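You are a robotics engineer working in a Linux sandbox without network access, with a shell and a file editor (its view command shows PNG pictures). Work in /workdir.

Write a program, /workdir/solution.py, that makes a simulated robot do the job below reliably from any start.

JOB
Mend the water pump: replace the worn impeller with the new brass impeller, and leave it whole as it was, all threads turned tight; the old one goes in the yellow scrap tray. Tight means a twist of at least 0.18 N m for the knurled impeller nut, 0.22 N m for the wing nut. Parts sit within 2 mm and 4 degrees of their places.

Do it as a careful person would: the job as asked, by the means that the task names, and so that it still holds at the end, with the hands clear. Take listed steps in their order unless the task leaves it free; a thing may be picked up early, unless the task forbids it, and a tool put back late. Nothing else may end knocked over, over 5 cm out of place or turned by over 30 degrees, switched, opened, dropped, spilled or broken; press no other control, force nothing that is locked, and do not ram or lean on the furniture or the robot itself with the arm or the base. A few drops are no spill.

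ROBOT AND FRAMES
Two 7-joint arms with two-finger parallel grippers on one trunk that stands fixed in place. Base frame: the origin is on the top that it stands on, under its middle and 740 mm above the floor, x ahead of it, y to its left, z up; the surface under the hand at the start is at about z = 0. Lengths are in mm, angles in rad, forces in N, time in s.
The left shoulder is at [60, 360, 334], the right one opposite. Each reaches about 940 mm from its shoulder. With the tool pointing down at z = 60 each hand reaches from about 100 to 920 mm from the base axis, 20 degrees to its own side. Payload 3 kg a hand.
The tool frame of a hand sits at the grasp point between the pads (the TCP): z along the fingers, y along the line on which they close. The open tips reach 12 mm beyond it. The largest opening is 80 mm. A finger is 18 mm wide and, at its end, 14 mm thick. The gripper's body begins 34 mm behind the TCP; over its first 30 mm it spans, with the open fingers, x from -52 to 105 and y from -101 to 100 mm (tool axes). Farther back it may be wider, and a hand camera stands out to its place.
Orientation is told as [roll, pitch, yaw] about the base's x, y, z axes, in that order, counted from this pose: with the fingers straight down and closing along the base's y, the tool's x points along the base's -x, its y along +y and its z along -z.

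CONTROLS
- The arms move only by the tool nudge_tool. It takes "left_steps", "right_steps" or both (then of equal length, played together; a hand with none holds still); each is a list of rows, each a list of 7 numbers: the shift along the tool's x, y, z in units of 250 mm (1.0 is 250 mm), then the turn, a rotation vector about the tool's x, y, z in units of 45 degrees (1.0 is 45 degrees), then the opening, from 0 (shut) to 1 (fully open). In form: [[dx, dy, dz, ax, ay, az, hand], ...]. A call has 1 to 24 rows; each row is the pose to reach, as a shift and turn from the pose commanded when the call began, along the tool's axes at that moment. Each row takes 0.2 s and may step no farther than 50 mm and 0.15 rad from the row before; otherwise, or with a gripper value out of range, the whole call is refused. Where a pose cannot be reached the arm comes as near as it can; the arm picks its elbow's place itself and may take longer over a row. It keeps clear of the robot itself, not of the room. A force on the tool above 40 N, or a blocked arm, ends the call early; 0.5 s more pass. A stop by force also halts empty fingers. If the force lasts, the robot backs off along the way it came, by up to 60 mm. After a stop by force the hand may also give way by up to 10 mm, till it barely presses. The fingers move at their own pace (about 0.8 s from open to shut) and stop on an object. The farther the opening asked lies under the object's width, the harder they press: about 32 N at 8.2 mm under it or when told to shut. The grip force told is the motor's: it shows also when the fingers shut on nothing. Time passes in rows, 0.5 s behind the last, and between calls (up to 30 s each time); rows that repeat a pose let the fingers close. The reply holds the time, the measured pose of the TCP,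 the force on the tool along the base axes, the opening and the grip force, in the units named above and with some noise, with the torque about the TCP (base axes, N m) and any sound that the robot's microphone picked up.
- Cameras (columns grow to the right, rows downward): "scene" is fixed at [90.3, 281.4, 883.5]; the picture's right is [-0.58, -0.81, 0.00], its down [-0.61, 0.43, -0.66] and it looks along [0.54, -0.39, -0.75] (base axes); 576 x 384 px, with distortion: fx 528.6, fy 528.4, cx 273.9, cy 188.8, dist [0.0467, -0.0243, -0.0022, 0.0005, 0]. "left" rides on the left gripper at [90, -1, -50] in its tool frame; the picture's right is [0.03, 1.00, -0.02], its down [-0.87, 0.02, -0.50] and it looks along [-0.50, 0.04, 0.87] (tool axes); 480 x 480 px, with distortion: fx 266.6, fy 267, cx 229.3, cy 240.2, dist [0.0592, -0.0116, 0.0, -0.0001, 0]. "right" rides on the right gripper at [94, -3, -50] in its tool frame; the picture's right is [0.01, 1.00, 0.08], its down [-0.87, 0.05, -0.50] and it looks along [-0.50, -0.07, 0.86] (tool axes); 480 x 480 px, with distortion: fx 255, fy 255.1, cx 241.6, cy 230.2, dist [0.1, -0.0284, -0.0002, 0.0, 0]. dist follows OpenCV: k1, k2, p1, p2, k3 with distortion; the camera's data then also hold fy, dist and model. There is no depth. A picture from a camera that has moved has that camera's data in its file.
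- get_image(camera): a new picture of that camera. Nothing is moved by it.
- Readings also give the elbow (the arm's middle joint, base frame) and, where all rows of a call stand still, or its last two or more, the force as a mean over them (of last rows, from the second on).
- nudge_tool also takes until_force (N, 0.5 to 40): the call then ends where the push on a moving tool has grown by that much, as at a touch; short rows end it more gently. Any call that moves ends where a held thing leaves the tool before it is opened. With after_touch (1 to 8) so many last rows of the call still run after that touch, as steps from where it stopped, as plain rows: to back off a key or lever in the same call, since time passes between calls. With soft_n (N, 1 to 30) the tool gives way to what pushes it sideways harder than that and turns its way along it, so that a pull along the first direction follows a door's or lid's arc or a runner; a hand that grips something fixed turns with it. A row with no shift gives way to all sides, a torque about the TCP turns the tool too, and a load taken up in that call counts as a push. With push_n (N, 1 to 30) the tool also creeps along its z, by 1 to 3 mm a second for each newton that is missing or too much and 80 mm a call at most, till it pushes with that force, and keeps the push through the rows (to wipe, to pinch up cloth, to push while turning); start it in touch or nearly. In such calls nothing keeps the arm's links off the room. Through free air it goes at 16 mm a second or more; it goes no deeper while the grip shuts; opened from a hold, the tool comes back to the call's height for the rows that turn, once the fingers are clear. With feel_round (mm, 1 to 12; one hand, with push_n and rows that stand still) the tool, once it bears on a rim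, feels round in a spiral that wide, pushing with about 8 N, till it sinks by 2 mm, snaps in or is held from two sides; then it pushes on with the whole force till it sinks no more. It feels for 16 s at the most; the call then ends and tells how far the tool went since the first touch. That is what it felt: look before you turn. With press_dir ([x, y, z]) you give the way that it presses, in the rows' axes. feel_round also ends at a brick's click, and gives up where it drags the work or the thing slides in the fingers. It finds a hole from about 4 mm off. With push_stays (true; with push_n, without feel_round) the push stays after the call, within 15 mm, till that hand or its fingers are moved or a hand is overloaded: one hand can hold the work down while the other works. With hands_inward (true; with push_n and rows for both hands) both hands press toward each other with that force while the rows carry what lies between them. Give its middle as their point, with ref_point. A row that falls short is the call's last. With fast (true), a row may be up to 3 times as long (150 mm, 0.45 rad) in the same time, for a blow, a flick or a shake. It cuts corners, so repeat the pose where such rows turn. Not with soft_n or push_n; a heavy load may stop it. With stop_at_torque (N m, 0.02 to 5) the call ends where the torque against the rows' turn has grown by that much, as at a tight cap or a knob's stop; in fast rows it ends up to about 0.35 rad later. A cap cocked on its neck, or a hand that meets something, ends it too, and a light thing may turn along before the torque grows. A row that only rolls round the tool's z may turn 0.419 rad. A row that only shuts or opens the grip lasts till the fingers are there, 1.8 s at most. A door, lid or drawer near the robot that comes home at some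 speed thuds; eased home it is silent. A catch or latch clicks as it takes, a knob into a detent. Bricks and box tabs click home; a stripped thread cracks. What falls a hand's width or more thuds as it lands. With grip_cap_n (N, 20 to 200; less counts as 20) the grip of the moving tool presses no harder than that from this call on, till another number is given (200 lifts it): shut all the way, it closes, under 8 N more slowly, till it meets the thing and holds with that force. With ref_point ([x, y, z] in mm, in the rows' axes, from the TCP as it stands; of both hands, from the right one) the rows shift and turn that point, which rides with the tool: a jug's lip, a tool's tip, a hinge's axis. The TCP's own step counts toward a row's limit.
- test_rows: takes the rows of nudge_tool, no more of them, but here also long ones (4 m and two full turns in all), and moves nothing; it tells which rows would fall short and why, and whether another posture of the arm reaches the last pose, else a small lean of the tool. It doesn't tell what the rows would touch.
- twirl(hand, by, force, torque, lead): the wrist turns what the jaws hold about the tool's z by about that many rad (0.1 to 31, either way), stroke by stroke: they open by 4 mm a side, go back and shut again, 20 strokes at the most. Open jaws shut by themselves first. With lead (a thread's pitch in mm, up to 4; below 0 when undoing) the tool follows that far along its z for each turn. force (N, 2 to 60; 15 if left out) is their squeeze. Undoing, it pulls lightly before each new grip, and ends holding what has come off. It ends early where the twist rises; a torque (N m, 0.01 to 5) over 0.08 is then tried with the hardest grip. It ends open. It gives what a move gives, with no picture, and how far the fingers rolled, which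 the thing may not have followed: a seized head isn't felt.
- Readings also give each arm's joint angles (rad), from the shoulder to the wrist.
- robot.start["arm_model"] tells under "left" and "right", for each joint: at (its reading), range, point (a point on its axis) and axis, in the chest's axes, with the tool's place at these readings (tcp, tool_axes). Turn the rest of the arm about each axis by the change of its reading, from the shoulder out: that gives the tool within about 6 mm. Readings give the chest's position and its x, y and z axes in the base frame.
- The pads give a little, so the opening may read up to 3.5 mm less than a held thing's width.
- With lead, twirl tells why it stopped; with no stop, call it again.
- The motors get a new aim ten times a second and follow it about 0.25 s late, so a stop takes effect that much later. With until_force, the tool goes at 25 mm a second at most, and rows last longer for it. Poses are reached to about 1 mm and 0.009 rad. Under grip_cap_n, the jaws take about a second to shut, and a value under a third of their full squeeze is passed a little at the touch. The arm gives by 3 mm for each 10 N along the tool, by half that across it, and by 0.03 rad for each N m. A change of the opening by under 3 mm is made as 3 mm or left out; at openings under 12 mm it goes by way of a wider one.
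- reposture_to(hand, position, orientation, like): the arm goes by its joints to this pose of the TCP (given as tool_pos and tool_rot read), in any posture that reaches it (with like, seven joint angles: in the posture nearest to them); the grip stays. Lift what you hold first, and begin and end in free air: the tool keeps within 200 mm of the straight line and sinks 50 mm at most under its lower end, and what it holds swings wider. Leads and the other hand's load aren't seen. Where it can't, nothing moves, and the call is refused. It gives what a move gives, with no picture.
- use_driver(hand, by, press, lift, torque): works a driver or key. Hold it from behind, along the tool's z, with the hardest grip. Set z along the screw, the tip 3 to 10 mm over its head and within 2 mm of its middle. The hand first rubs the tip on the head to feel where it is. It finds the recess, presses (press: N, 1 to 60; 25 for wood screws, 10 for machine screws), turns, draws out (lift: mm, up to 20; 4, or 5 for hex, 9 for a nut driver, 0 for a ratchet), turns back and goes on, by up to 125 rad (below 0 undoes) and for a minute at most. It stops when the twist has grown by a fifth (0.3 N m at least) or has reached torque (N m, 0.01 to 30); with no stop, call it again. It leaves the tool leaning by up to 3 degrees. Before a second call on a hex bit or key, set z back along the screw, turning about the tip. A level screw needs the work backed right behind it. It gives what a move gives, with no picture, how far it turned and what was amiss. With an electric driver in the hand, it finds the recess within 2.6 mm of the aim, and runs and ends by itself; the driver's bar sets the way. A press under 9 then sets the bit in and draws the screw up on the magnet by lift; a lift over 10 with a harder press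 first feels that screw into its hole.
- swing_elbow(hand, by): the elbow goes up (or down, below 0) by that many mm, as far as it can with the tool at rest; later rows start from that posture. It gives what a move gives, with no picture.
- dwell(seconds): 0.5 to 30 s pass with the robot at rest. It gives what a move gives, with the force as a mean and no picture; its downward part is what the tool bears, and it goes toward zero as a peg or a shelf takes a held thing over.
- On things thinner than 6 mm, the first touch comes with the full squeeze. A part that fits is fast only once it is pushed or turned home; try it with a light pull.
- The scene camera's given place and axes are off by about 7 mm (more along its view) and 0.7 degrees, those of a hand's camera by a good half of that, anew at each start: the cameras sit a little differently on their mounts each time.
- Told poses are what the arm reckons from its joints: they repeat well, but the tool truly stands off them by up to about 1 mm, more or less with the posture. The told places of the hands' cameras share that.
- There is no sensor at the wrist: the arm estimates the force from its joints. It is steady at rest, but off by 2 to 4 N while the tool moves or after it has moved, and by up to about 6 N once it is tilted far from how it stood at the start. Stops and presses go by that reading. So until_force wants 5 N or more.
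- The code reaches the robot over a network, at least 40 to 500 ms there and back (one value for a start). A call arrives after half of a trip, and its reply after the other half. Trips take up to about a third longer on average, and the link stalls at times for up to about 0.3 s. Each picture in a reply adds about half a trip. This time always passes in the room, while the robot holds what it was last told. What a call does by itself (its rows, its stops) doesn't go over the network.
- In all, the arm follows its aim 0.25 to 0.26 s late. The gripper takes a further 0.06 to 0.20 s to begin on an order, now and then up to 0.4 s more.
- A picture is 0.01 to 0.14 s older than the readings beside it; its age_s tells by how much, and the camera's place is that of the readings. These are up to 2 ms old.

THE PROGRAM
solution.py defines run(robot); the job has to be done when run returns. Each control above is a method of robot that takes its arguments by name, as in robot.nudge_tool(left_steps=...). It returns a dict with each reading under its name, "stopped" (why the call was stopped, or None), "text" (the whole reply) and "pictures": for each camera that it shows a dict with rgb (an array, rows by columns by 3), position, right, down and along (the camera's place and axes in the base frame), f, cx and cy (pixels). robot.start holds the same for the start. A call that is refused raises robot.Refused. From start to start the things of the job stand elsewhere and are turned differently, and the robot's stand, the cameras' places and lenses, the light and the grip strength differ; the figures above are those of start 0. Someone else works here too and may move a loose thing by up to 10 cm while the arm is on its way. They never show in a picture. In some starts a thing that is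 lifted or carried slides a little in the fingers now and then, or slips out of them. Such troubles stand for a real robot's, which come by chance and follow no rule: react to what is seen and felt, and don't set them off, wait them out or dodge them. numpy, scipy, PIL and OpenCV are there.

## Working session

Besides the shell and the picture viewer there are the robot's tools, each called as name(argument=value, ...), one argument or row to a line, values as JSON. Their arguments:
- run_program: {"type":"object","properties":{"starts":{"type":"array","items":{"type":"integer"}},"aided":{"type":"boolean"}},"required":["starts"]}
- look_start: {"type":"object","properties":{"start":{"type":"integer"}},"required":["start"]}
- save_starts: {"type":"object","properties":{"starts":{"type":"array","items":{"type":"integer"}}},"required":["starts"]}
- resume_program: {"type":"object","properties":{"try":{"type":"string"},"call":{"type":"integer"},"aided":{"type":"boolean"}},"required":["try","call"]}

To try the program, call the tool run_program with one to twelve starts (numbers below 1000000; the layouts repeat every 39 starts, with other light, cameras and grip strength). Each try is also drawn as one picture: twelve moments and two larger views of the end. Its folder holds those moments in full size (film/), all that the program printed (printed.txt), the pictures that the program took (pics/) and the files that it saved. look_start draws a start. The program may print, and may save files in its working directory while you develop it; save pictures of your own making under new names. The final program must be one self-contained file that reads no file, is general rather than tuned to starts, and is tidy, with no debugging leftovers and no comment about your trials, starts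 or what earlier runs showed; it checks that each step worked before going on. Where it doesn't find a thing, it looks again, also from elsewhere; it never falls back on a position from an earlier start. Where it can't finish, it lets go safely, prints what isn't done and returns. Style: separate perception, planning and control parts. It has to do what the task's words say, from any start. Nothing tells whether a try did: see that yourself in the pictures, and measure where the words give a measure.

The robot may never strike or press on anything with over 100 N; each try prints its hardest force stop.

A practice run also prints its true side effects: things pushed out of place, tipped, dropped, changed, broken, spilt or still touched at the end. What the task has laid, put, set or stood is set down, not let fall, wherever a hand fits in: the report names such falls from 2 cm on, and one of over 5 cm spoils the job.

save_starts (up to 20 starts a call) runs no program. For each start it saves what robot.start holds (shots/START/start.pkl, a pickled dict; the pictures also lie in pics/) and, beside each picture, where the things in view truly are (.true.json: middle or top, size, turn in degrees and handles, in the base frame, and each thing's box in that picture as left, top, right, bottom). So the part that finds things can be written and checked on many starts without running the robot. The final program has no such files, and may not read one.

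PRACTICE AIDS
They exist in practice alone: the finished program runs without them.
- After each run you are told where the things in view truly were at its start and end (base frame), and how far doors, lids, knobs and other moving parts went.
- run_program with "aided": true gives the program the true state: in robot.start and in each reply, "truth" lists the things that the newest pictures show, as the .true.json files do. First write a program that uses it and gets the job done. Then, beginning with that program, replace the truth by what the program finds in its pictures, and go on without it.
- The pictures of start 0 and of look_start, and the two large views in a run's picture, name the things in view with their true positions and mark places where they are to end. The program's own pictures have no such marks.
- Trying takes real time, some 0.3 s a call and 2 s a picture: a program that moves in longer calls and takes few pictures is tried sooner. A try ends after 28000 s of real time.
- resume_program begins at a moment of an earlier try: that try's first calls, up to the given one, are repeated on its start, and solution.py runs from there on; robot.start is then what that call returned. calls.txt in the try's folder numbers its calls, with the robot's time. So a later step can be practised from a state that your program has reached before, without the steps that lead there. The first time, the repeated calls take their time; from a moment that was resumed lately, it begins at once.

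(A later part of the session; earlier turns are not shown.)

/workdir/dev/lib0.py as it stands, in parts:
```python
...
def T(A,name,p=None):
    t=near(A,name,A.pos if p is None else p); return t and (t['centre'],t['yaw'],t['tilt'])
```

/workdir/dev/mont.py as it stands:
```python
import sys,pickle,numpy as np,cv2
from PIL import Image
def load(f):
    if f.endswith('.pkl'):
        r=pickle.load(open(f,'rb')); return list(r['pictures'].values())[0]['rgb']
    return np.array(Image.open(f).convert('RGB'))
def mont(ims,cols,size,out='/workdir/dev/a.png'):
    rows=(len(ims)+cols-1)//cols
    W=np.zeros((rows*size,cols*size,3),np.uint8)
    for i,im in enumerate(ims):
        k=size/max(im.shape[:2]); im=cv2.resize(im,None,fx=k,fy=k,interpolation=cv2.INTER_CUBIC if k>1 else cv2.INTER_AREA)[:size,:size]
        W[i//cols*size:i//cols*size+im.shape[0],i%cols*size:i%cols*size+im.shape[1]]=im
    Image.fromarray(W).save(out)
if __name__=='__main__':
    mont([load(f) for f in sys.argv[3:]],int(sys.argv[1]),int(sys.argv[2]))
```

View /workdir/dev/a.png

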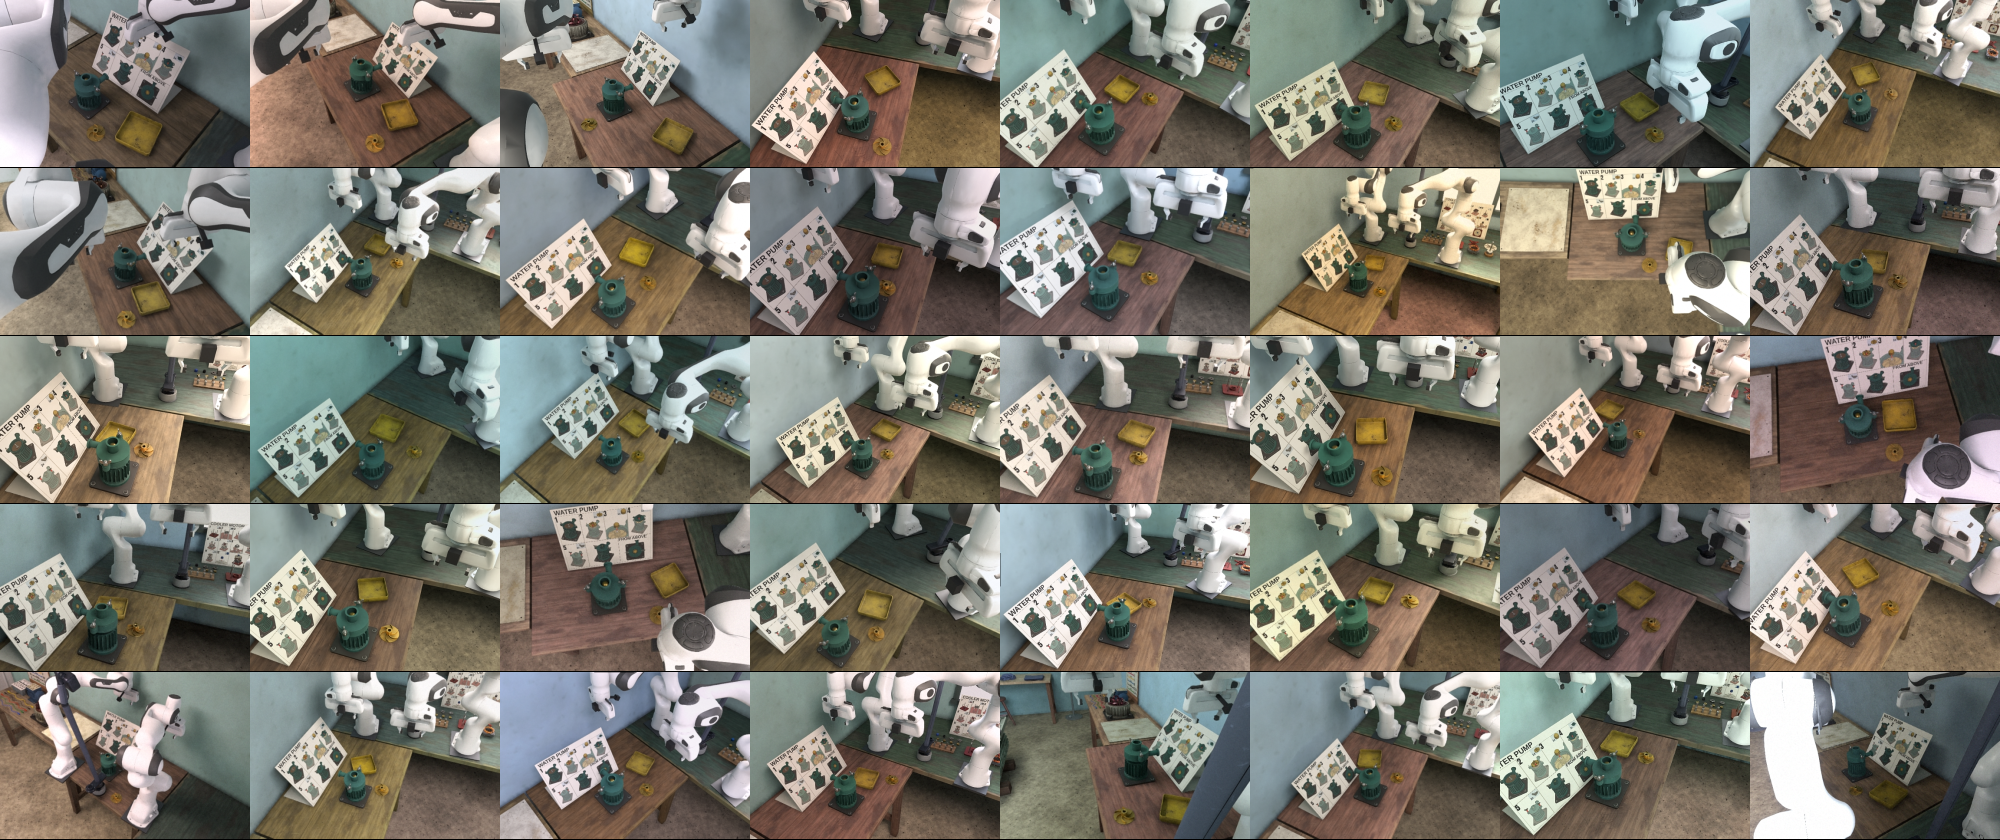

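```bash
cd /workdir && cat > dev/p0.py <<'E'
import math, pickle, glob, sys, time
import cv2
import numpy as np
from scipy.optimize import least_squares
from scipy.spatial.transform import Rotation
sys.path.insert(0,'/workdir/dev')
from mont import mont

def turn(v): return Rotation.from_rotvec(v).as_matrix()
def yawed(a): return turn([0,0,a])

class View:
    def __init__(self, picture, hand=None):
        rgb = np.asarray(picture["rgb"], np.uint8)
        self.focal = np.array([picture["f"], picture.get("fy", picture["f"])], float)
        self.middle = np.array([picture["cx"], picture["cy"]], float)
        self.told_axes = Rotation.from_matrix([picture[k] for k in ("right", "down", "along")]).as_matrix()
        self.told_position = np.array(picture["position"], float)
        self.mount(np.zeros(6))
        lens = np.array([[self.focal[0], 0, self.middle[0]], [0, self.focal[1], self.middle[1]], [0, 0, 1]])
        maps = cv2.initUndistortRectifyMap(lens, np.array(picture.get("dist", np.zeros(5)), float), None, lens, rgb.shape[1::-1], cv2.CV_32FC1)
        self.rgb = cv2.remap(rgb, *maps, cv2.INTER_CUBIC, borderMode=cv2.BORDER_REPLICATE)
        self.valid = cv2.remap(np.ones(rgb.shape[:2], np.uint8), *maps, cv2.INTER_NEAREST)
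        self.valid[[0, -1]] = self.valid[:, [0, -1]] = 0
        if hand:
            pos, axes, width = hand
            for side in (-1, 1):
                corners = [[x, side * (width / 2 + y), z] for x in (-11, 11) for y, z in ((-1, 14), (17, 14), (-1, -25), (34, -25))]
                cv2.fillConvexPoly(self.valid, cv2.convexHull(self.project(pos + corners @ axes.T).astype(np.int32)), 0)
        self.valid = cv2.erode(self.valid, np.ones((5, 5), np.uint8))
        self.tone = np.log(self.rgb.astype(np.float32) + 25)
        self.fields = {}
    def mount(self, error):
        self.axes = turn(error[3:]) @ self.told_axes
        self.position = self.told_position + error[:3] @ self.told_axes
    def project(self, points):
        local = (np.asarray(points, float) - self.position) @ self.axes.T
        return local[..., :2] / np.maximum(local[..., 2:], 1) * self.focal + self.middle
    def on_plane(self, pixels, z):
        rays = np.c_[(np.atleast_2d(pixels) - self.middle) / self.focal, np.ones(len(np.atleast_2d(pixels)))] @ self.axes
        return self.position + rays * ((z - self.position[2]) / rays[:, 2:])

def read(image, pixels):
    h,w=image.shape[:2]
    return image[np.clip(pixels[...,1]+.5,0,h-1).astype(int),np.clip(pixels[...,0]+.5,0,w-1).astype(int)]
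def load(f):
    r=pickle.load(open(f,'rb')); v=View(list(r['pictures'].values())[0],r.get('tool')); v.truth=r.get('truth'); v.tool=r.get('tool'); return v
def start_views(n):
    import json
    r=pickle.load(open(f'/workdir/shots/{n}/start.pkl','rb')); vs=[]
    for k in ('scene','left','right'):
        hand=None if k=='scene' else (np.array(r[k+'_tool_pos']),Rotation.from_euler('xyz',r[k+'_tool_rot']).as_matrix()@np.diag([-1.,1,-1]),r[k+'_width'])
        vs.append(View(r['pictures'][k],hand))
    tr={}
    for f in glob.glob(f'/workdir/shots/{n}/pics/*.true.json'):
        j=json.load(open(f))
        for t in (j if isinstance(j,list) else j['things']): tr[t['name']]=t
    return vs,tr,r
E
cat > dev/t_coarse.py <<'E'
from p0 import *
def teal(v):
    t=cv2.GaussianBlur(v.tone,(0,0),1.2); d=t[...,1]-t[...,0]
    return d
def score(v,G):
    d=teal(v); lum=cv2.GaussianBlur(v.tone,(0,0),1.2).mean(2)
    to=G-v.position*[1,1,0]; to/=np.linalg.norm(to,axis=1)[:,None]+1e-6; side=to[:,[1,0,2]]*[-1,1,0]
    def pts(L):
        L=np.array(L,float); return v.project(G[:,None]+L[None,:,:1]*to[:,None]+L[None,:,1:2]*side[:,None]+L[None,:,2:]*[0,0,1])
    inn=pts([(45*np.cos(a),45*np.sin(a),z) for a in np.arange(12)*np.pi/6 for z in (125,150)]+[(-35,y,z) for y in (-30,0,30) for z in (50,90)])
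    di=read(d,inn); vi=read(v.valid,inn)>0
    lo=np.nanpercentile(np.where(vi|(vi.sum(1)==0)[:,None],di,np.nan),25,axis=1) if 0 else np.sort(np.where(vi,di,9),1)[:,6]
    out=pts([(x,s*85,z) for s in (-1,1) for x,z in ((0,150),(0,100),(0,50))]+[(90*np.cos(a),90*np.sin(a),160) for a in (-1,-.35,.35,1)]+[(-90*np.cos(a),90*np.sin(a),20) for a in (-1,-.35,.35,1)])
    do=read(d,out); vo=read(v.valid,out)>0
    hi=np.sort(np.where(vo,do,9),1)[:,8]
    return np.where((vi.mean(1)>.7)&(hi<9),np.clip(lo-hi,-.05,.35),0)
xs,ys=np.meshgrid(np.arange(-300,1000,10.),np.arange(-800,800,10.)); G=np.c_[xs.ravel(),ys.ravel(),0*xs.ravel()]
for n in range(40):
    vs,tr,r=start_views(n); P=np.array(tr['pump inlet cover']['centre'])
    S=np.array([score(v,G) for v in vs]); T=S.sum(0); T=cv2.GaussianBlur(T.reshape(xs.shape),(0,0),1).ravel(); i=T.argmax(); far=np.linalg.norm(G[:,:2]-P[:2],axis=1)>100
    print(n,(G[i]-P)[:2],S[:,i].round(2),T[i].round(2),T[far].max().round(2),np.round(r['left_tool_pos']),np.round(r['right_tool_pos']))
E
cd dev && python3 t_coarse.py
```

```text
0 [-5.  5.] [0.19 0.34 0.21] 0.69 0.09 [622. 201. 442.] [ 574. -214.  369.]
1 [-4.  4.] [0.35 0.34 0.28] 0.92 0.17 [533. 110. 475.] [ 471. -323.  410.]
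2 [-2. -3.] [0.35 0.33 0.35] 0.79 0.12 [566. 242. 449.] [ 625. -286.  452.]
3 [1. 1.] [ 0.35  0.35 -0.05] 0.64 0.09 [588. 220. 460.] [ 536. -278.  385.]
4 [5. 2.] [0.35 0.34 0.35] 0.98 0.1 [478.  81. 391.] [ 545. -332.  467.]
5 [3. 3.] [0.35 0.32 0.33] 0.92 0.07 [410. 418. 411.] [554.   4. 425.]
6 [-5. 11.] [0.33 0.28 0.32] 0.81 0.08 [600. 213. 408.] [ 459. -290.  474.]
7 [-4. -2.] [0.35 0.35 0.  ] 0.65 0.13 [482. 237. 460.] [ 604. -227.  436.]
8 [-9. -6.] [0.3  0.35 0.34] 0.93 0.16 [485. 214. 463.] [ 496. -168.  430.]
9 [ 4. 11.] [0.31 0.31 0.26] 0.76 0.08 [684. 139. 378.] [ 566. -297.  397.]
10 [-12.   3.] [0.35 0.35 0.3 ] 0.65 0.08 [475. 253. 355.] [ 538. -173.  443.]
11 [-2.  1.] [0.35 0.26 0.18] 0.66 0.11 [652. 219. 390.] [ 577. -333.  410.]
12 [5. 2.] [0.35 0.35 0.11] 0.65 0.07 [518. -44. 415.] [ 454. -471.  362.]
13 [-1.  3.] [0.34 0.35 0.19] 0.77 0.27 [534.  98. 428.] [ 403. -334.  390.]
14 [-4. -3.] [0.35 0.35 0.31] 0.96 0.05 [485.   5. 463.] [ 462. -428.  408.]
15 [13.  7.] [0.35 0.   0.34] 0.63 0.08 [570. 192. 457.] [ 506. -302.  464.]
16 [3. 6.] [0.34 0.35 0.34] 0.96 0.06 [557.  94. 482.] [ 461. -333.  444.]
17 [-3.  6.] [0.35 0.33 0.31] 0.85 0.09 [443. 489. 426.] [520.  34. 460.]
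18 [ 4. -2.] [0.35 0.   0.35] 0.54 0.09 [567.  62. 368.] [ 444. -387.  406.]
19 [-4. -2.] [0.18 0.35 0.35] 0.8 0.16 [577. -12. 423.] [ 382. -436.  462.]
20 [3. 0.] [0.35 0.   0.35] 0.54 0.06 [484.  37. 459.] [ 401. -408.  407.]
21 [  3. -11.] [0.35 0.33 0.23] 0.85 0.11 [577.  17. 415.] [ 501. -421.  380.]
22 [-10. -14.] [0.35 0.   0.35] 0.59 0.12 [626. 159. 434.] [ 523. -355.  408.]
23 [-18.   9.] [0.35 0.34 0.  ] 0.6 0.05 [494. 418. 387.] [408. -51. 458.]
24 [1. 5.] [0.35 0.35 0.35] 0.94 0.07 [485. -18. 447.] [ 455. -375.  469.]
25 [ 2. -3.] [0.35 0.33 0.33] 0.94 0.09 [582. 218. 420.] [ 551. -303.  411.]
26 [-12.  -4.] [0.35 0.   0.35] 0.66 0.09 [530. 238. 380.] [ 574. -273.  440.]
27 [-14.   6.] [0.35 0.31 0.  ] 0.6 0.08 [404. 571. 458.] [483.  41. 414.]
28 [-6.  1.] [0.35 0.35 0.35] 0.96 0.11 [423. 401. 389.] [485. -13. 435.]
29 [2. 4.] [0.35 0.34 0.3 ] 0.94 0.08 [485.  29. 409.] [ 484. -436.  396.]
30 [-8. 11.] [0.32 0.35 0.  ] 0.62 0.08 [384. 432. 406.] [579.  12. 378.]
31 [-2.  7.] [0.35 0.35 0.  ] 0.66 0.09 [477. 220. 448.] [ 553. -284.  389.]
32 [-43.   8.] [0.35 0.   0.  ] 0.29 0.15 [512. 105. 437.] [ 375. -307.  409.]
33 [6. 4.] [0.35 0.35 0.35] 0.91 0.09 [485.   6. 409.] [ 406. -356.  383.]
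34 [5. 1.] [0.35 0.35 0.29] 0.91 0.11 [504. 181. 482.] [ 612. -270.  438.]
35 [-3. -8.] [0.35 0.35 0.35] 0.95 0.25 [528.  24. 467.] [ 449. -384.  396.]
36 [-2. -7.] [0.33 0.35 0.26] 0.92 0.23 [523.  -4. 458.] [ 415. -404.  381.]
37 [-1.  5.] [0.35 0.21 0.28] 0.73 0.17 [482.  52. 387.] [ 432. -359.  448.]
38 [-3. -4.] [0.35 0.29 0.22] 0.74 0.07 [485.   4. 452.] [ 473. -446.  382.]
39 [-5. -5.] [0.35 0.   0.35] 0.67 0.16 [619. 261. 359.] [ 496. -255.  431.]
```

```bash
cd /workdir/dev && cat >> p0.py <<'E'

def ring(radius, z, count, facing=0, centre=(0,0), angles=None):
    a = np.arange(count) * 2 * np.pi / count if angles is None else np.asarray(angles)
    out = np.c_[np.cos(a), np.sin(a), 0*a]
    along = np.c_[-np.sin(a), np.cos(a), 0*a]
    return np.stack([out * radius + [*centre, z], along, out * facing if facing else 0*out + [0, 0, 1]], 1)
def line(a, b, count, face=(0,0,1)):
    a, b = np.array(a, float), np.array(b, float)
    t = (np.arange(count)[:, None] + .5) / count
    return np.stack([a + t * (b - a), 0*t + (b - a) / np.linalg.norm(b - a), 0*t + face], 1)
def placed(outline, pos, axes, scale):
    o = outline @ axes.T
    o[:, 0] = o[:, 0] * scale + pos
    return o
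def image_normals(view, o):
    px = view.project(o[:, 0]); t = view.project(o[:, 0] + .1*o[:, 1]) - px
    t /= np.linalg.norm(t, axis=1)[:, None] + 1e-9
    return px, t[:, ::-1] * [-1, 1]
def match_edges(view, o, reach, floor=0.02):
    px, n = image_normals(view, o)
    steps = np.arange(-reach - 1.5, reach + 1.6, .5)
    g = (px[:, None] + steps[None, :, None] * n[:, None])
    prof = 0
    for k in (-1,0,1):
        q=(g+k*(n[:, ::-1]*[1,-1])[:,None]).astype(np.float32)
        prof = prof + cv2.remap(view.tone, q[..., 0], q[..., 1], cv2.INTER_LINEAR)/3
    slope = np.linalg.norm(prof[:, 4:] + prof[:,3:-1] - prof[:,1:-3] - prof[:, :-4], axis=2) / 3
    steps = steps[3:-3]
    a, b, c = slope[:, :-2], slope[:, 1:-1], slope[:, 2:]
    merit = np.where((b >= a) & (b > c), b * np.exp(-.5 * (steps / (.6*reach)) ** 2), 0)
    k = merit.argmax(1); i = np.arange(len(k))
    a, b, c = a[i, k], b[i, k], c[i, k]
    off = steps[k] + .25 * (a - c) / np.minimum(a - 2 * b + c, -1e-6)
    seen = (read(view.valid, px) > 0) & (((view.position - o[:, 0]) * o[:, 2]).sum(1) > 0)
    w = seen * (merit[i, k] > 0) * b*b / (b*b + floor**2*4)
    return px + np.clip(off,-reach,reach)[:, None] * n, n, w, seen
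def fit_edges(views, build, x, spread, reaches, prior=None):
    x = np.array(x, float); prior = x.copy() if prior is None else prior
    for reach in reaches:
        o = build(x); found = [match_edges(v, o, reach) for v in views]
        def res(p):
            o = build(p)
            r = np.concatenate([((v.project(o[:, 0]) - q) * n).sum(1) for v, (q, n, w, _) in zip(views, found)])
            return r
        w0=np.concatenate([f[2] for f in found])
        r=res(x); J=np.array([(res(x+d)-r)/1e-3 for d in np.diag(spread)*1e-3]).T
        step=np.zeros(len(x))
        for it in range(4):
            w=w0/(1+((r+J@step)/(.25*reach))**2)
            H=J.T@(J*w[:,None])+np.eye(len(x))
            step=-np.linalg.solve(H,J.T@(w*r)+(x-prior)/spread)
        x=x+step*spread
    r=res(x); seen=np.concatenate([f[3] for f in found])
    return x, (w0*(np.abs(r)<1)).sum()/max(seen.sum(),1), r, w0
def draw(v,o,k=3,box=None,col=(255,0,0)):
    px=v.project(o[:,0]); seen=(((v.position - o[:, 0]) * o[:, 2]).sum(1) > 0)
    im=v.rgb.copy(); im[v.valid==0]//=2
    c=(px.max(0)+px.min(0))/2; h=int(box or (px.max(0)-px.min(0)).max()*.6+5); k=k if k>20 else 500
    M=np.array([[k/2/h,0,k/2-c[0]*k/2/h],[0,k/2/h,k/2-c[1]*k/2/h]])
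    im=cv2.warpAffine(im,M,(k,k),flags=cv2.INTER_CUBIC)
    for p in px[seen]: cv2.circle(im,tuple(int(round(a)) for a in M@[*p,1]),1,col,-1)
    return im
E
cat > t_pump.py <<'E'
from p0 import *
np.set_printoptions(suppress=True,precision=2,linewidth=200)
ims=[]
for n in (0,1,5,8,12):
    vs=[load(f'../runs/015_start{n}/{k}.pkl') for k in ('t1','t3','t4','t5','p0','p1','p2','p3')]
    c=[t for t in vs[-1].truth if 'cover' in t['name']][0]; s0=c['size'][0]/156; top=c['foot_top_z'][1]
    A=np.arange(96)*2*np.pi/96; A=A[np.abs(np.sin(A))>.25]
    def build(x):
        for v in vs: v.mount(x[:6])
        g=x[11:]
        o=[ring(56.5,g[0],0,-1,angles=A),ring(g[1],g[2],40,-1),ring(g[3],0,40,1)]
        for k in (-1,1): o+=[ring(g[5],g[6],16,-1,(k*g[4],0)),ring(g[7],g[8],10,-1,(k*g[4],0))]
        return placed(np.concatenate(o),x[6:9],yawed(x[9]),x[10])
    x=np.r_[np.zeros(6),c['centre'][:2],top,np.radians(c['yaw']),s0,-36.5,23,0,16.5,66.5,7,-27,3,-19]
    sp=np.r_[4,4,4,.01,.01,.01,5,5,.1,.03,.03,2,1,.5,1,1,1,2,.5,2]
    sp0=sp.copy(); sp0[11:]=.01
    x1,q,r,w=fit_edges(vs,build,x,sp0,[10,8,6,4])
    x1,q,r,w=fit_edges(vs,build,x1,sp,[4,3,3,2,2,2,1.5,1.5],prior=x)
    print(n,'mount',x1[:3],np.degrees(x1[3:6]),'dpos',x1[6:9]-x[6:9],'dyaw',np.degrees(x1[9]-x[9]).round(2),'s',x1[10].round(4),round(s0,4),'q',q.round(2),'rms',np.median(np.abs(r[w>.5])).round(2)); print('    ',x1[11:])
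    o=build(x1)
    if n in (0,8): ims+=[draw(v,o,640) for v in (vs[2],vs[5],vs[7])]
mont(ims,3,640)
E
time python3 t_pump.py
```

```text
0 mount [3.21 0.45 2.78] [-0.16 -0.2   0.53] dpos [0.22 0.45 0.  ] dyaw -0.9 s 0.9683 1.0 q 0.45 rms 0.63
     [-37.62  22.08   0.24  17.9   66.63   6.53 -27.3    2.52 -20.35]
1 mount [ 1.67 -0.62  4.41] [0.11 0.08 0.06] dpos [-0.13  0.28 -0.02] dyaw 0.4 s 1.137 1.141 q 0.89 rms 0.19
     [-36.98  23.06   0.05  16.9   66.96   8.11 -26.51   2.87 -18.34]
5 mount [ 2.49  0.99 -5.67] [-0.38 -0.47 -0.2 ] dpos [-0.2   0.21 -0.02] dyaw -0.2 s 1.1114 1.1154 q 0.84 rms 0.27
     [-37.1   22.98   0.13  16.84  66.77   8.37 -29.53   2.91 -18.28]
8 mount [ 1.89 -3.36 -0.28] [ 0.05 -0.63  0.02] dpos [-0.8  -0.32 -0.03] dyaw 0.39 s 1.0899 1.0897 q 0.81 rms 0.28
     [-37.56  22.9   -0.02  16.86  66.27   7.92 -27.6    3.32 -18.41]
12 mount [ 1.8  -0.8  -6.26] [ 0.28 -0.36  0.06] dpos [-0.47  0.03  0.01] dyaw 0.04 s 1.0129 1.0385 q 0.44 rms 0.45
     [-36.96  22.78   0.14  16.2   67.28   6.86 -26.62   3.24 -18.67]
real	0m2.256s
user	0m2.438s
sys	0m0.096s
```

View /workdir/dev/a.png

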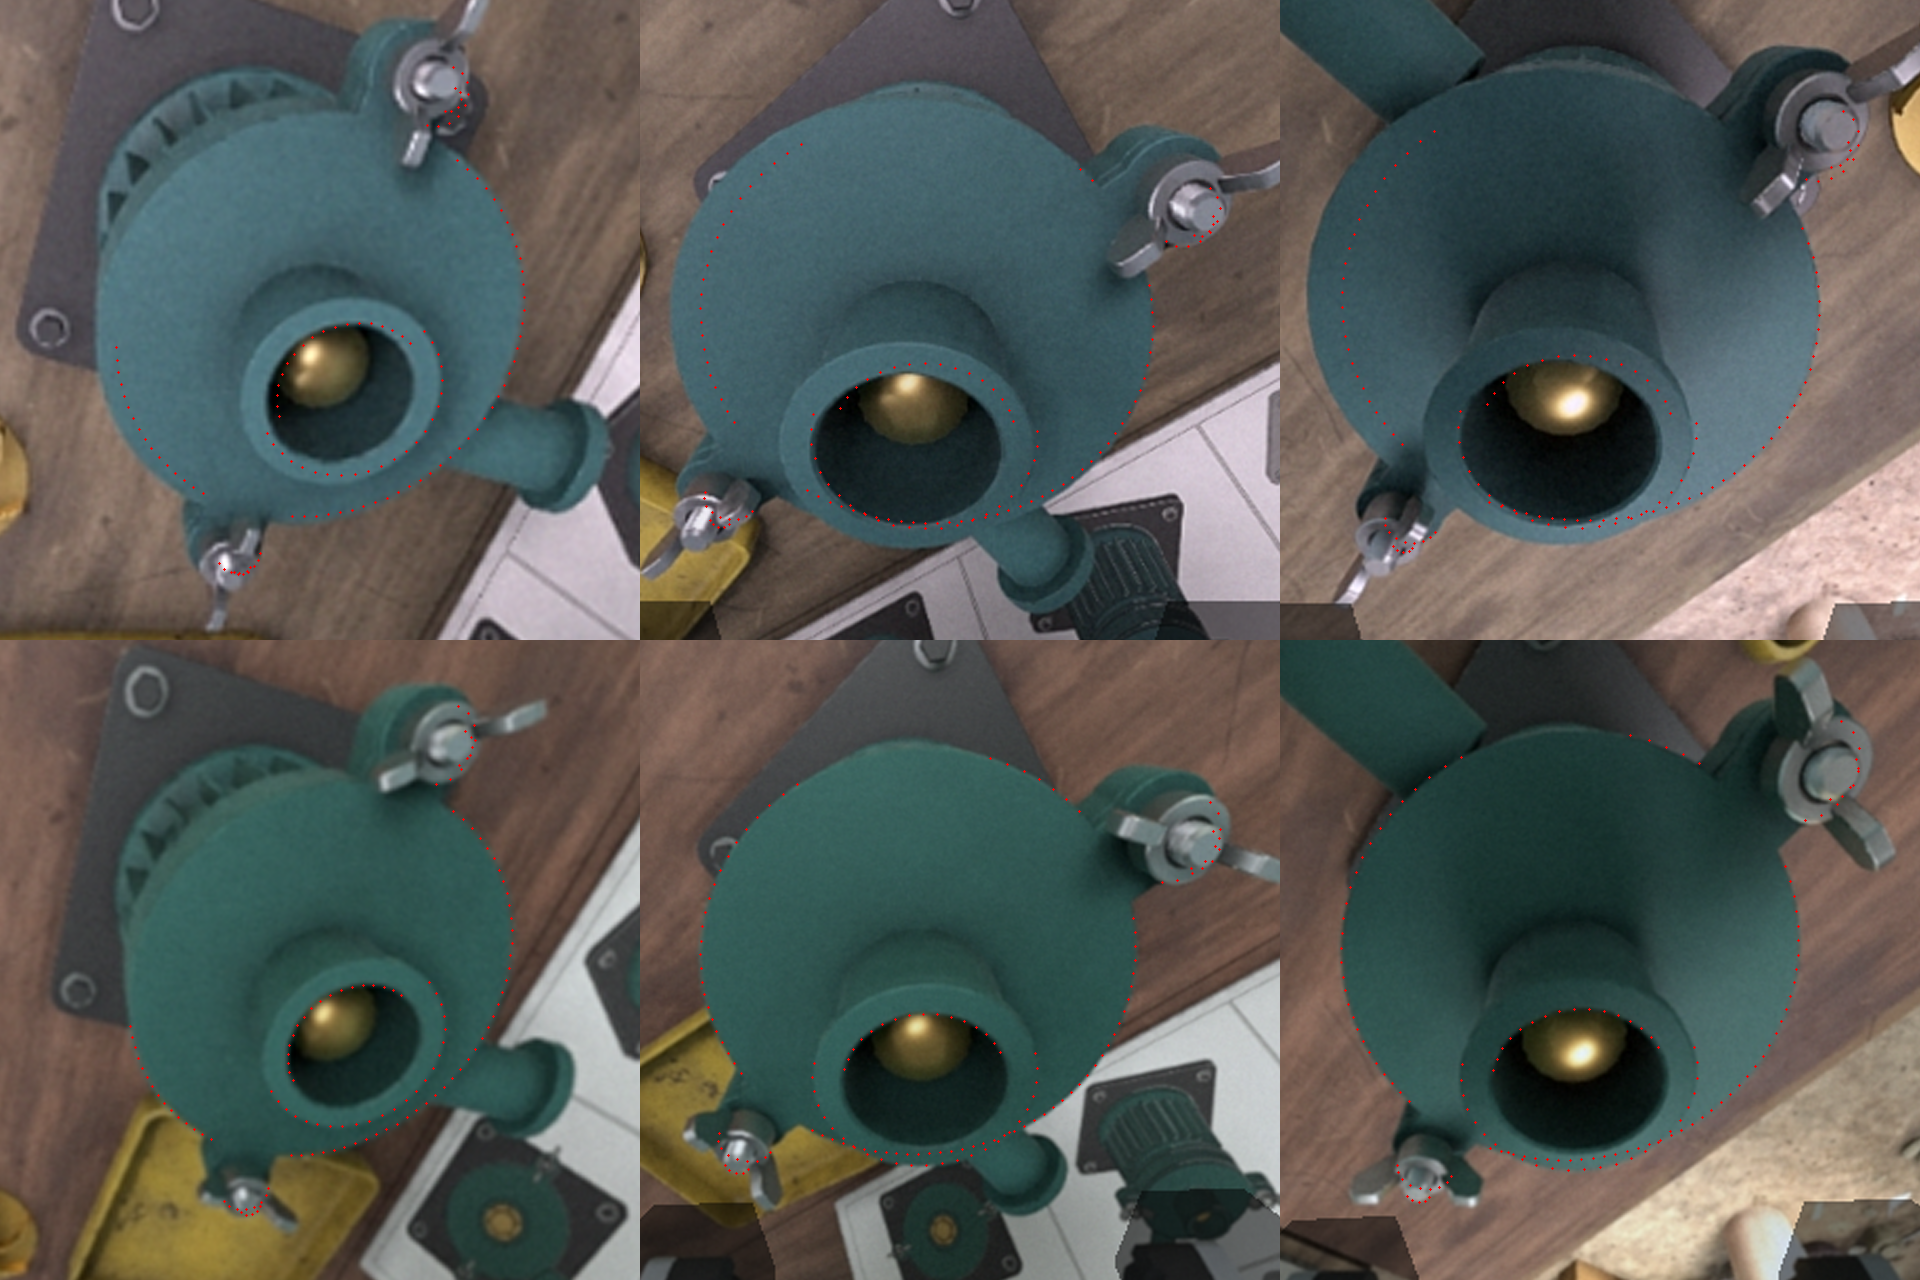

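```bash
cd /workdir/dev && cat > t_pump.py <<'E'
from p0 import *
np.set_printoptions(suppress=True,precision=2,linewidth=200)
ims=[]
for n in (0,1,5,8,12):
    vs=[load(f'../runs/015_start{n}/{k}.pkl') for k in ('t1','t3','t4','t5','p0','p1','p2','p3')]
    c=[t for t in vs[-1].truth if 'cover' in t['name']][0]; s0=c['size'][0]/156; top=c['foot_top_z'][1]
    A=np.arange(96)*2*np.pi/96; A=A[np.abs(np.sin(A))>.25]
    def build(x):
        for v in vs: v.mount(x[:6])
        g=x[11:]
        o=[ring(56.5,g[0],0,-1,angles=A),ring(g[1],g[2],40),ring(g[3],0,40)]
        if studs:
          for k in (-1,1): o+=[ring(g[5],g[6 if k<0 else 9],20,0,(k*g[4],0)),ring(g[7],g[8],10,-1,(k*g[4],0))]
        return placed(np.concatenate(o),x[6:9],yawed(x[9]),x[10])
    x=np.r_[np.zeros(6),c['centre'][:2],top,np.radians(c['yaw']),s0,-37,23,0,16.85,66.7,7.5,-27,2.9,-18.4,-27]
    sp=np.r_[4,4,4,.01,.01,.01,5,5,.1,.03,.03,2,1,.5,1,1,1,2,.5,2,2]
    sp0=sp.copy(); sp0[11:]=.01; studs=0
    x1,q,r,w=fit_edges(vs,build,x,sp0,[24,20,16,12,8,6,4,3]); studs=1
    x1,q,r,w=fit_edges(vs,build,x1,sp,[5,4,3,3,2,2,2,1.5,1.5],prior=x)
    print(n,'mount',x1[:3],np.degrees(x1[3:6]),'dpos',x1[6:9]-x[6:9],'dyaw',np.degrees(x1[9]-x[9]).round(2),'s',x1[10].round(4),round(s0,4),'q',q.round(2),'rms',np.median(np.abs(r[w>.5])).round(2)); print('    ',x1[11:],[(t['foot_top_z'][1]-top)/s0 for t in vs[-1].truth if 'wing' in t['name']])
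    o=build(x1)
    if n in (0,12): ims+=[draw(v,o,640) for v in (vs[2],vs[5],vs[7])]
    sp[8]=10; x2,q,r,w=fit_edges(vs,build,x1,sp,[2,2,1.5,1.5],prior=x); print('   zfree',x2[6:9]-x[6:9],x2[10].round(4), 'table',[(top-t['foot_top_z'][0])/x2[10] for t in vs[0].truth if 'tray' in t['name']])
mont(ims,3,640)
E
time python3 t_pump.py
```

```text
0 mount [ 5.41 -0.67  7.71] [-0.14 -0.58  0.14] dpos [ 0.15  0.04 -0.01] dyaw -0.09 s 0.9959 1.0 q 0.88 rms 0.23
     [-36.72  23.06   0.24  16.83  67.03   8.08 -26.38   2.83 -18.27 -26.6 ] [-17.0, -17.0]
   zfree [ 0.15  0.04 -0.14] 0.9956 table [np.float64(181.8086991026187)]
1 mount [ 1.71 -0.47  4.27] [0.09 0.09 0.05] dpos [-0.14  0.29 -0.05] dyaw 0.39 s 1.1372 1.141 q 0.89 rms 0.21
     [-36.83  23.04   0.24  16.83  67.     8.08 -26.     2.85 -18.17 -26.32] [-16.65168539325843, -17.52808988764045]
   zfree [-0.15  0.29 -0.66] 1.136 table [np.float64(182.22445378511452)]
5 mount [ 2.5   1.09 -5.93] [-0.4  -0.47 -0.21] dpos [-0.2   0.24 -0.02] dyaw -0.44 s 1.1128 1.1154 q 0.87 rms 0.24
     [-36.99  23.04   0.14  16.8   67.     8.02 -25.83   2.84 -18.31 -26.56] [-16.137931034482758, -17.03448275862069]
   zfree [-0.19  0.24 -0.61] 1.1114 table [np.float64(181.74467990849865)]
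8 mount [ 1.89 -3.18 -0.72] [ 0.04 -0.63  0.01] dpos [-0.78 -0.33 -0.06] dyaw 0.22 s 1.0918 1.0897 q 0.85 rms 0.27
     [-37.28  23.04   0.08  16.73  66.98   8.13 -25.89   2.92 -18.26 -24.68] [-16.51764705882353, -14.682352941176472]
   zfree [-0.8  -0.32 -1.17] 1.0895 table [np.float64(181.72743031564195)]
12 mount [  4.03   0.29 -11.42] [-0.03  0.08 -0.  ] dpos [ 0.89 -0.58 -0.02] dyaw 0.2 s 1.0275 1.0385 q 0.85 rms 0.25
     [-36.72  23.12   0.17  16.76  66.99   8.15 -24.37   2.83 -18.01 -26.67] [-15.407407407407407, -16.37037037037037]
   zfree [ 0.89 -0.58 -0.37] 1.0271 table [np.float64(182.07138270021773)]
real	0m2.735s
user	0m2.931s
sys	0m0.092s
```

View /workdir/dev/a.png

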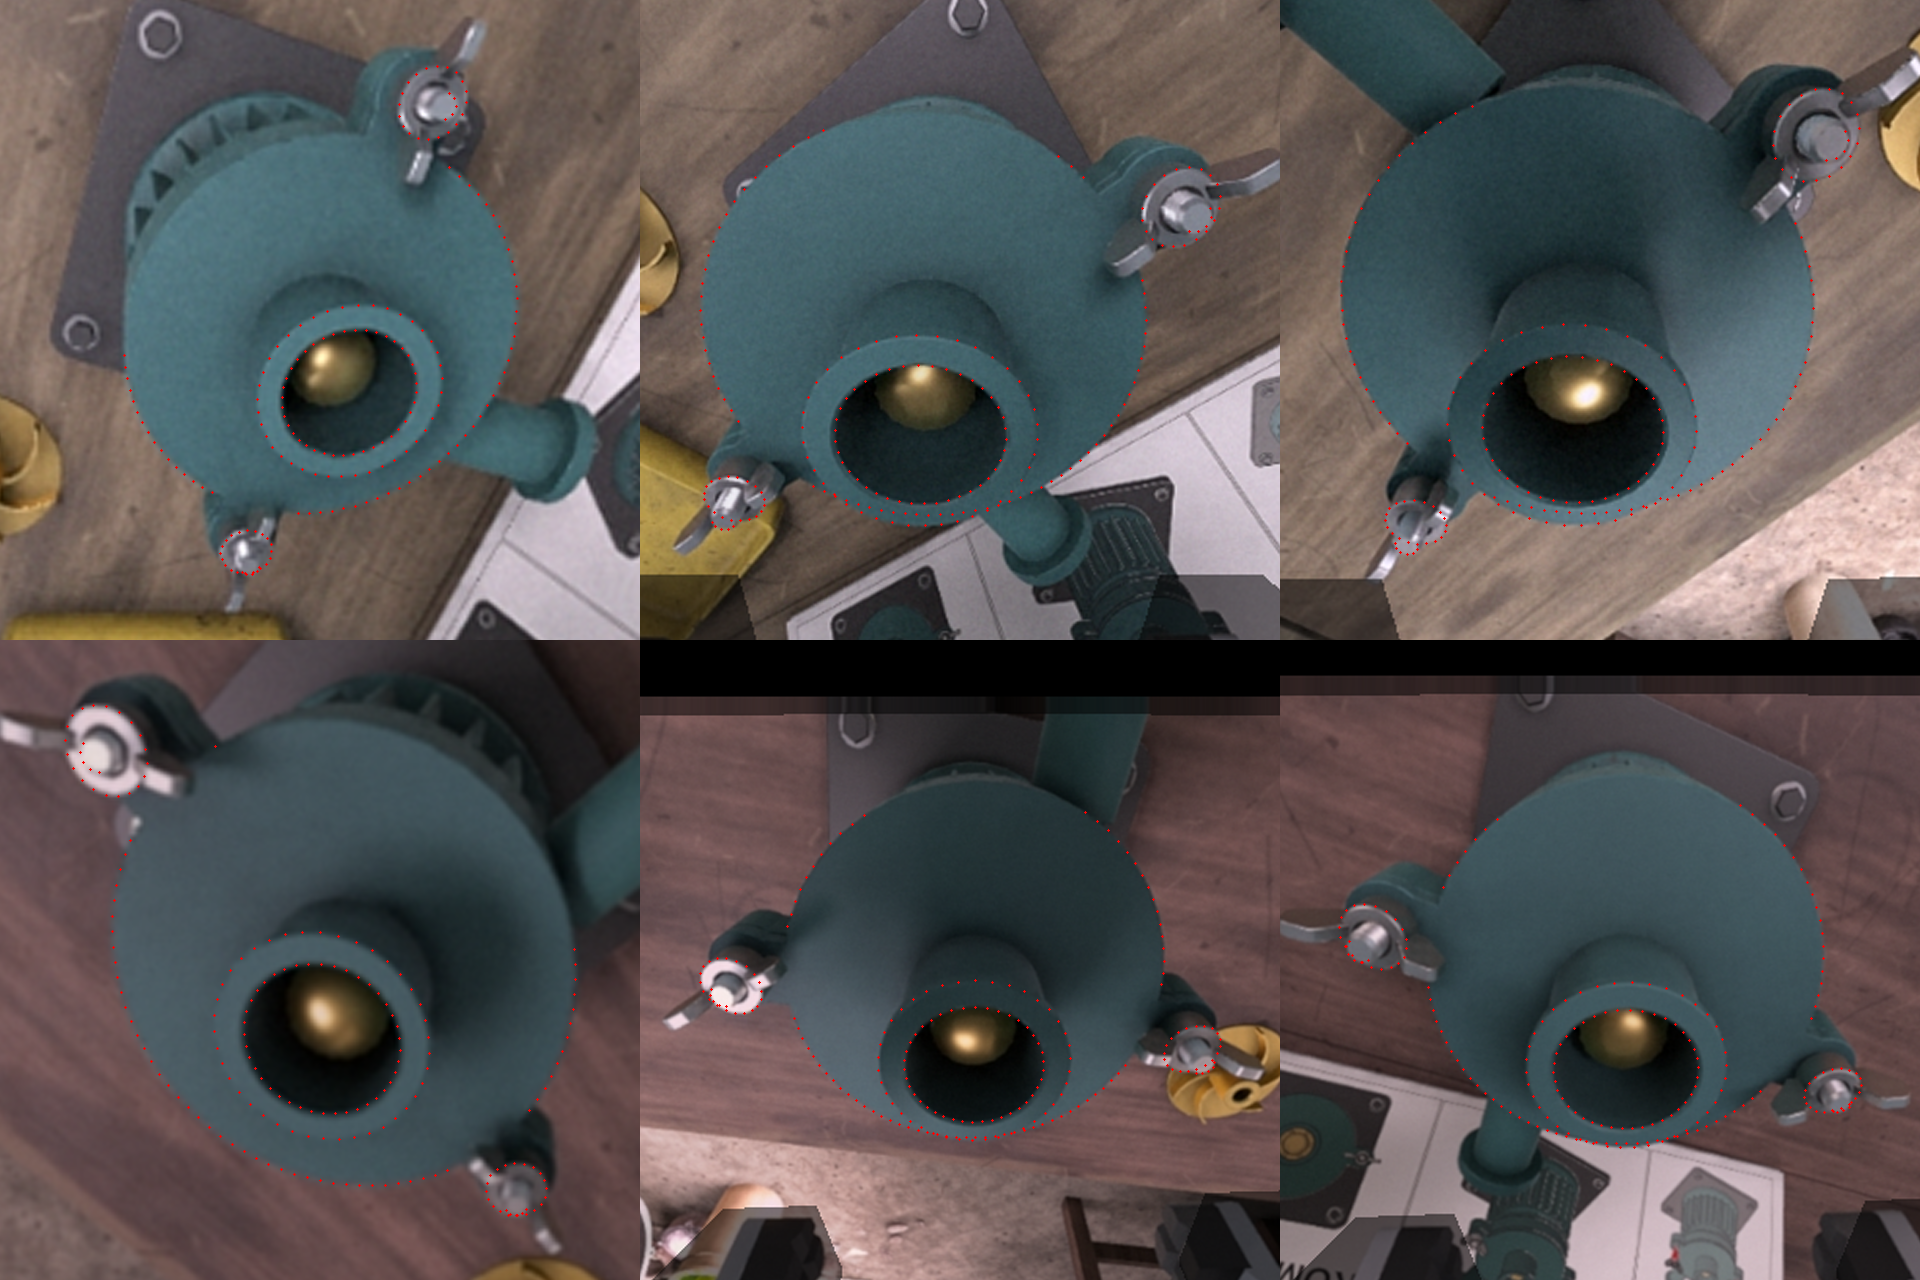

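```bash
cd /workdir/dev && cat >> p0.py <<'E'
def calib(n):
    names=('t0','t1','t2','t3','t4','t5','p0','p1','p2','p3')
    vs=[load(f'../runs/015_start{n}/{k}.pkl') for k in names]
    c=[t for t in vs[-1].truth if 'cover' in t['name']][0]; s0=c['size'][0]/156; top=c['foot_top_z'][1]
    A=np.arange(96)*2*np.pi/96; A=A[np.abs(np.sin(A))>.25]
    def build(x):
        for v in vs: v.mount(x[:6])
        o=[ring(56.5,-36.9,0,-1,angles=A),ring(23.05,0,40),ring(16.8,0,40)]
        if studs:
          for k in (-1,1): o+=[ring(8.08,x[11 if k<0 else 12],20,0,(k*67,0)),ring(2.85,-18.25,10,-1,(k*67,0))]
        return placed(np.concatenate(o),x[6:9],yawed(x[9]),x[10])
    x=np.r_[np.zeros(6),c['centre'][:2],top,np.radians(c['yaw']),s0,-26,-26]
    sp=np.r_[4,4,8,.01,.01,.01,5,5,5,.03,.03,2,2]; studs=0
    x1,q,r,w=fit_edges(vs,build,x,sp,[24,20,16,12,8,6,4,3]); studs=1
    x1,q,r,w=fit_edges(vs,build,x1,sp,[5,4,3,3,2,2,2,1.5,1.5],prior=x)
    return vs,x1
E
cat > t_wing.py <<'E'
from p0 import *
np.set_printoptions(suppress=True,precision=2,linewidth=200)
ims=[]
def wing(g):
    prof=np.array(g[2:]).reshape(-1,2); o=[ring(8.08,10.2,20),ring(g[1],10.2,12)]
    for k in (-1,1):
        for i,(a,b) in enumerate(zip(prof,prof[1:])):
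            nrm=np.array([-(b-a)[1]*k,0,(b-a)[0]]); nrm/=np.linalg.norm(nrm)
            for y in (-1,1): o.append(line([k*a[0],y*g[0],a[1]],[k*b[0],y*g[0],b[1]],5,nrm if i<3 else [0,y,0]))
            if i in (1,2): o.append(line([k*a[0],-g[0],a[1]],[k*a[0],g[0],a[1]],2))
            if i==2: o.append(line([k*b[0],-g[0],b[1]],[k*b[0],g[0],b[1]],2,nrm))
    return np.concatenate(o)
for n in (0,1,5,8,12):
    vs,p=calib(n); vs=vs[4:]; s=p[10]
    for k in (-1,1):
        pos=p[6:9]+yawed(p[9])@[k*67*s,0,(p[11 if k<0 else 12]-10.2)*s]
        t=min([t for t in vs[-1].truth+vs[-3].truth if 'wing' in t['name']],key=lambda t:np.linalg.norm(pos-t['centre']))
        build=lambda x: placed(wing(x[1:]),pos,yawed(x[0]),s)
        x=np.r_[np.radians(t['yaw']),1.6,4.4, 5.5,10.2, 11.5,18.3, 16,19.4, 18.6,16.5, 17.5,11, 8,2]
        sp=np.r_[.03,.2,.5,np.ones(12)]
        x1,q,r,w=fit_edges(vs,build,x,sp,[2,2,2,1.5,1.5,1.5])
        print(n,k,round(np.degrees(x1[0]-x[0]),1),x1[1:],q.round(2))
        if n in (0,1) : ims+=[draw(v,build(x1),400) for v in vs[2:]]
mont(ims,4,400)
E
time python3 t_wing.py
```

```text
0 -1 0.0 [ 1.78  4.44  5.55 10.17 10.57 19.19 15.99 20.09 18.9  16.77 17.64 10.91  8.16  1.83] 0.77
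0 1 0.1 [ 1.81  4.67  5.7  10.09 10.19 18.77 16.45 19.89 18.77 16.82 17.7  10.89  8.33  1.67] 0.8
1 -1 0.4 [ 1.75  4.64  5.64 10.12 10.89 19.03 15.94 19.67 18.74 16.64 17.9  11.06  8.45  1.55] 0.82
1 1 0.6 [ 1.82  4.64  5.4  10.26 10.65 19.3  16.62 19.92 18.64 15.93 17.95 11.39  8.29  1.71] 0.81
5 -1 -0.6 [ 1.75  4.65  5.57 10.16 10.34 18.66 15.88 19.9  18.24 17.13 17.93 11.39  8.32  1.68] 0.75
5 1 -0.6 [ 1.85  4.45  5.63 10.13 10.17 18.88 16.61 19.86 18.58 16.19 17.12 10.68  8.18  1.81] 0.8
8 -1 0.2 [ 1.86  4.51  5.44 10.24 10.88 19.53 15.69 19.89 18.68 17.89 17.44 11.03  8.24  1.76] 0.76
8 1 0.2 [ 1.92  3.85  5.34 10.3  11.15 19.59 15.79 20.03 19.06 16.6  17.08 11.31  8.16  1.85] 0.77
12 -1 0.4 [ 1.87  4.62  5.72 10.08 10.8  19.08 16.14 19.61 18.92 16.37 17.52 10.79  8.37  1.63] 0.77
12 1 0.2 [ 1.91  4.68  5.68 10.1  10.23 19.02 16.49 19.95 18.8  16.86 17.28 11.3   8.15  1.86] 0.74
real	0m2.962s
user	0m3.183s
sys	0m0.080s
```

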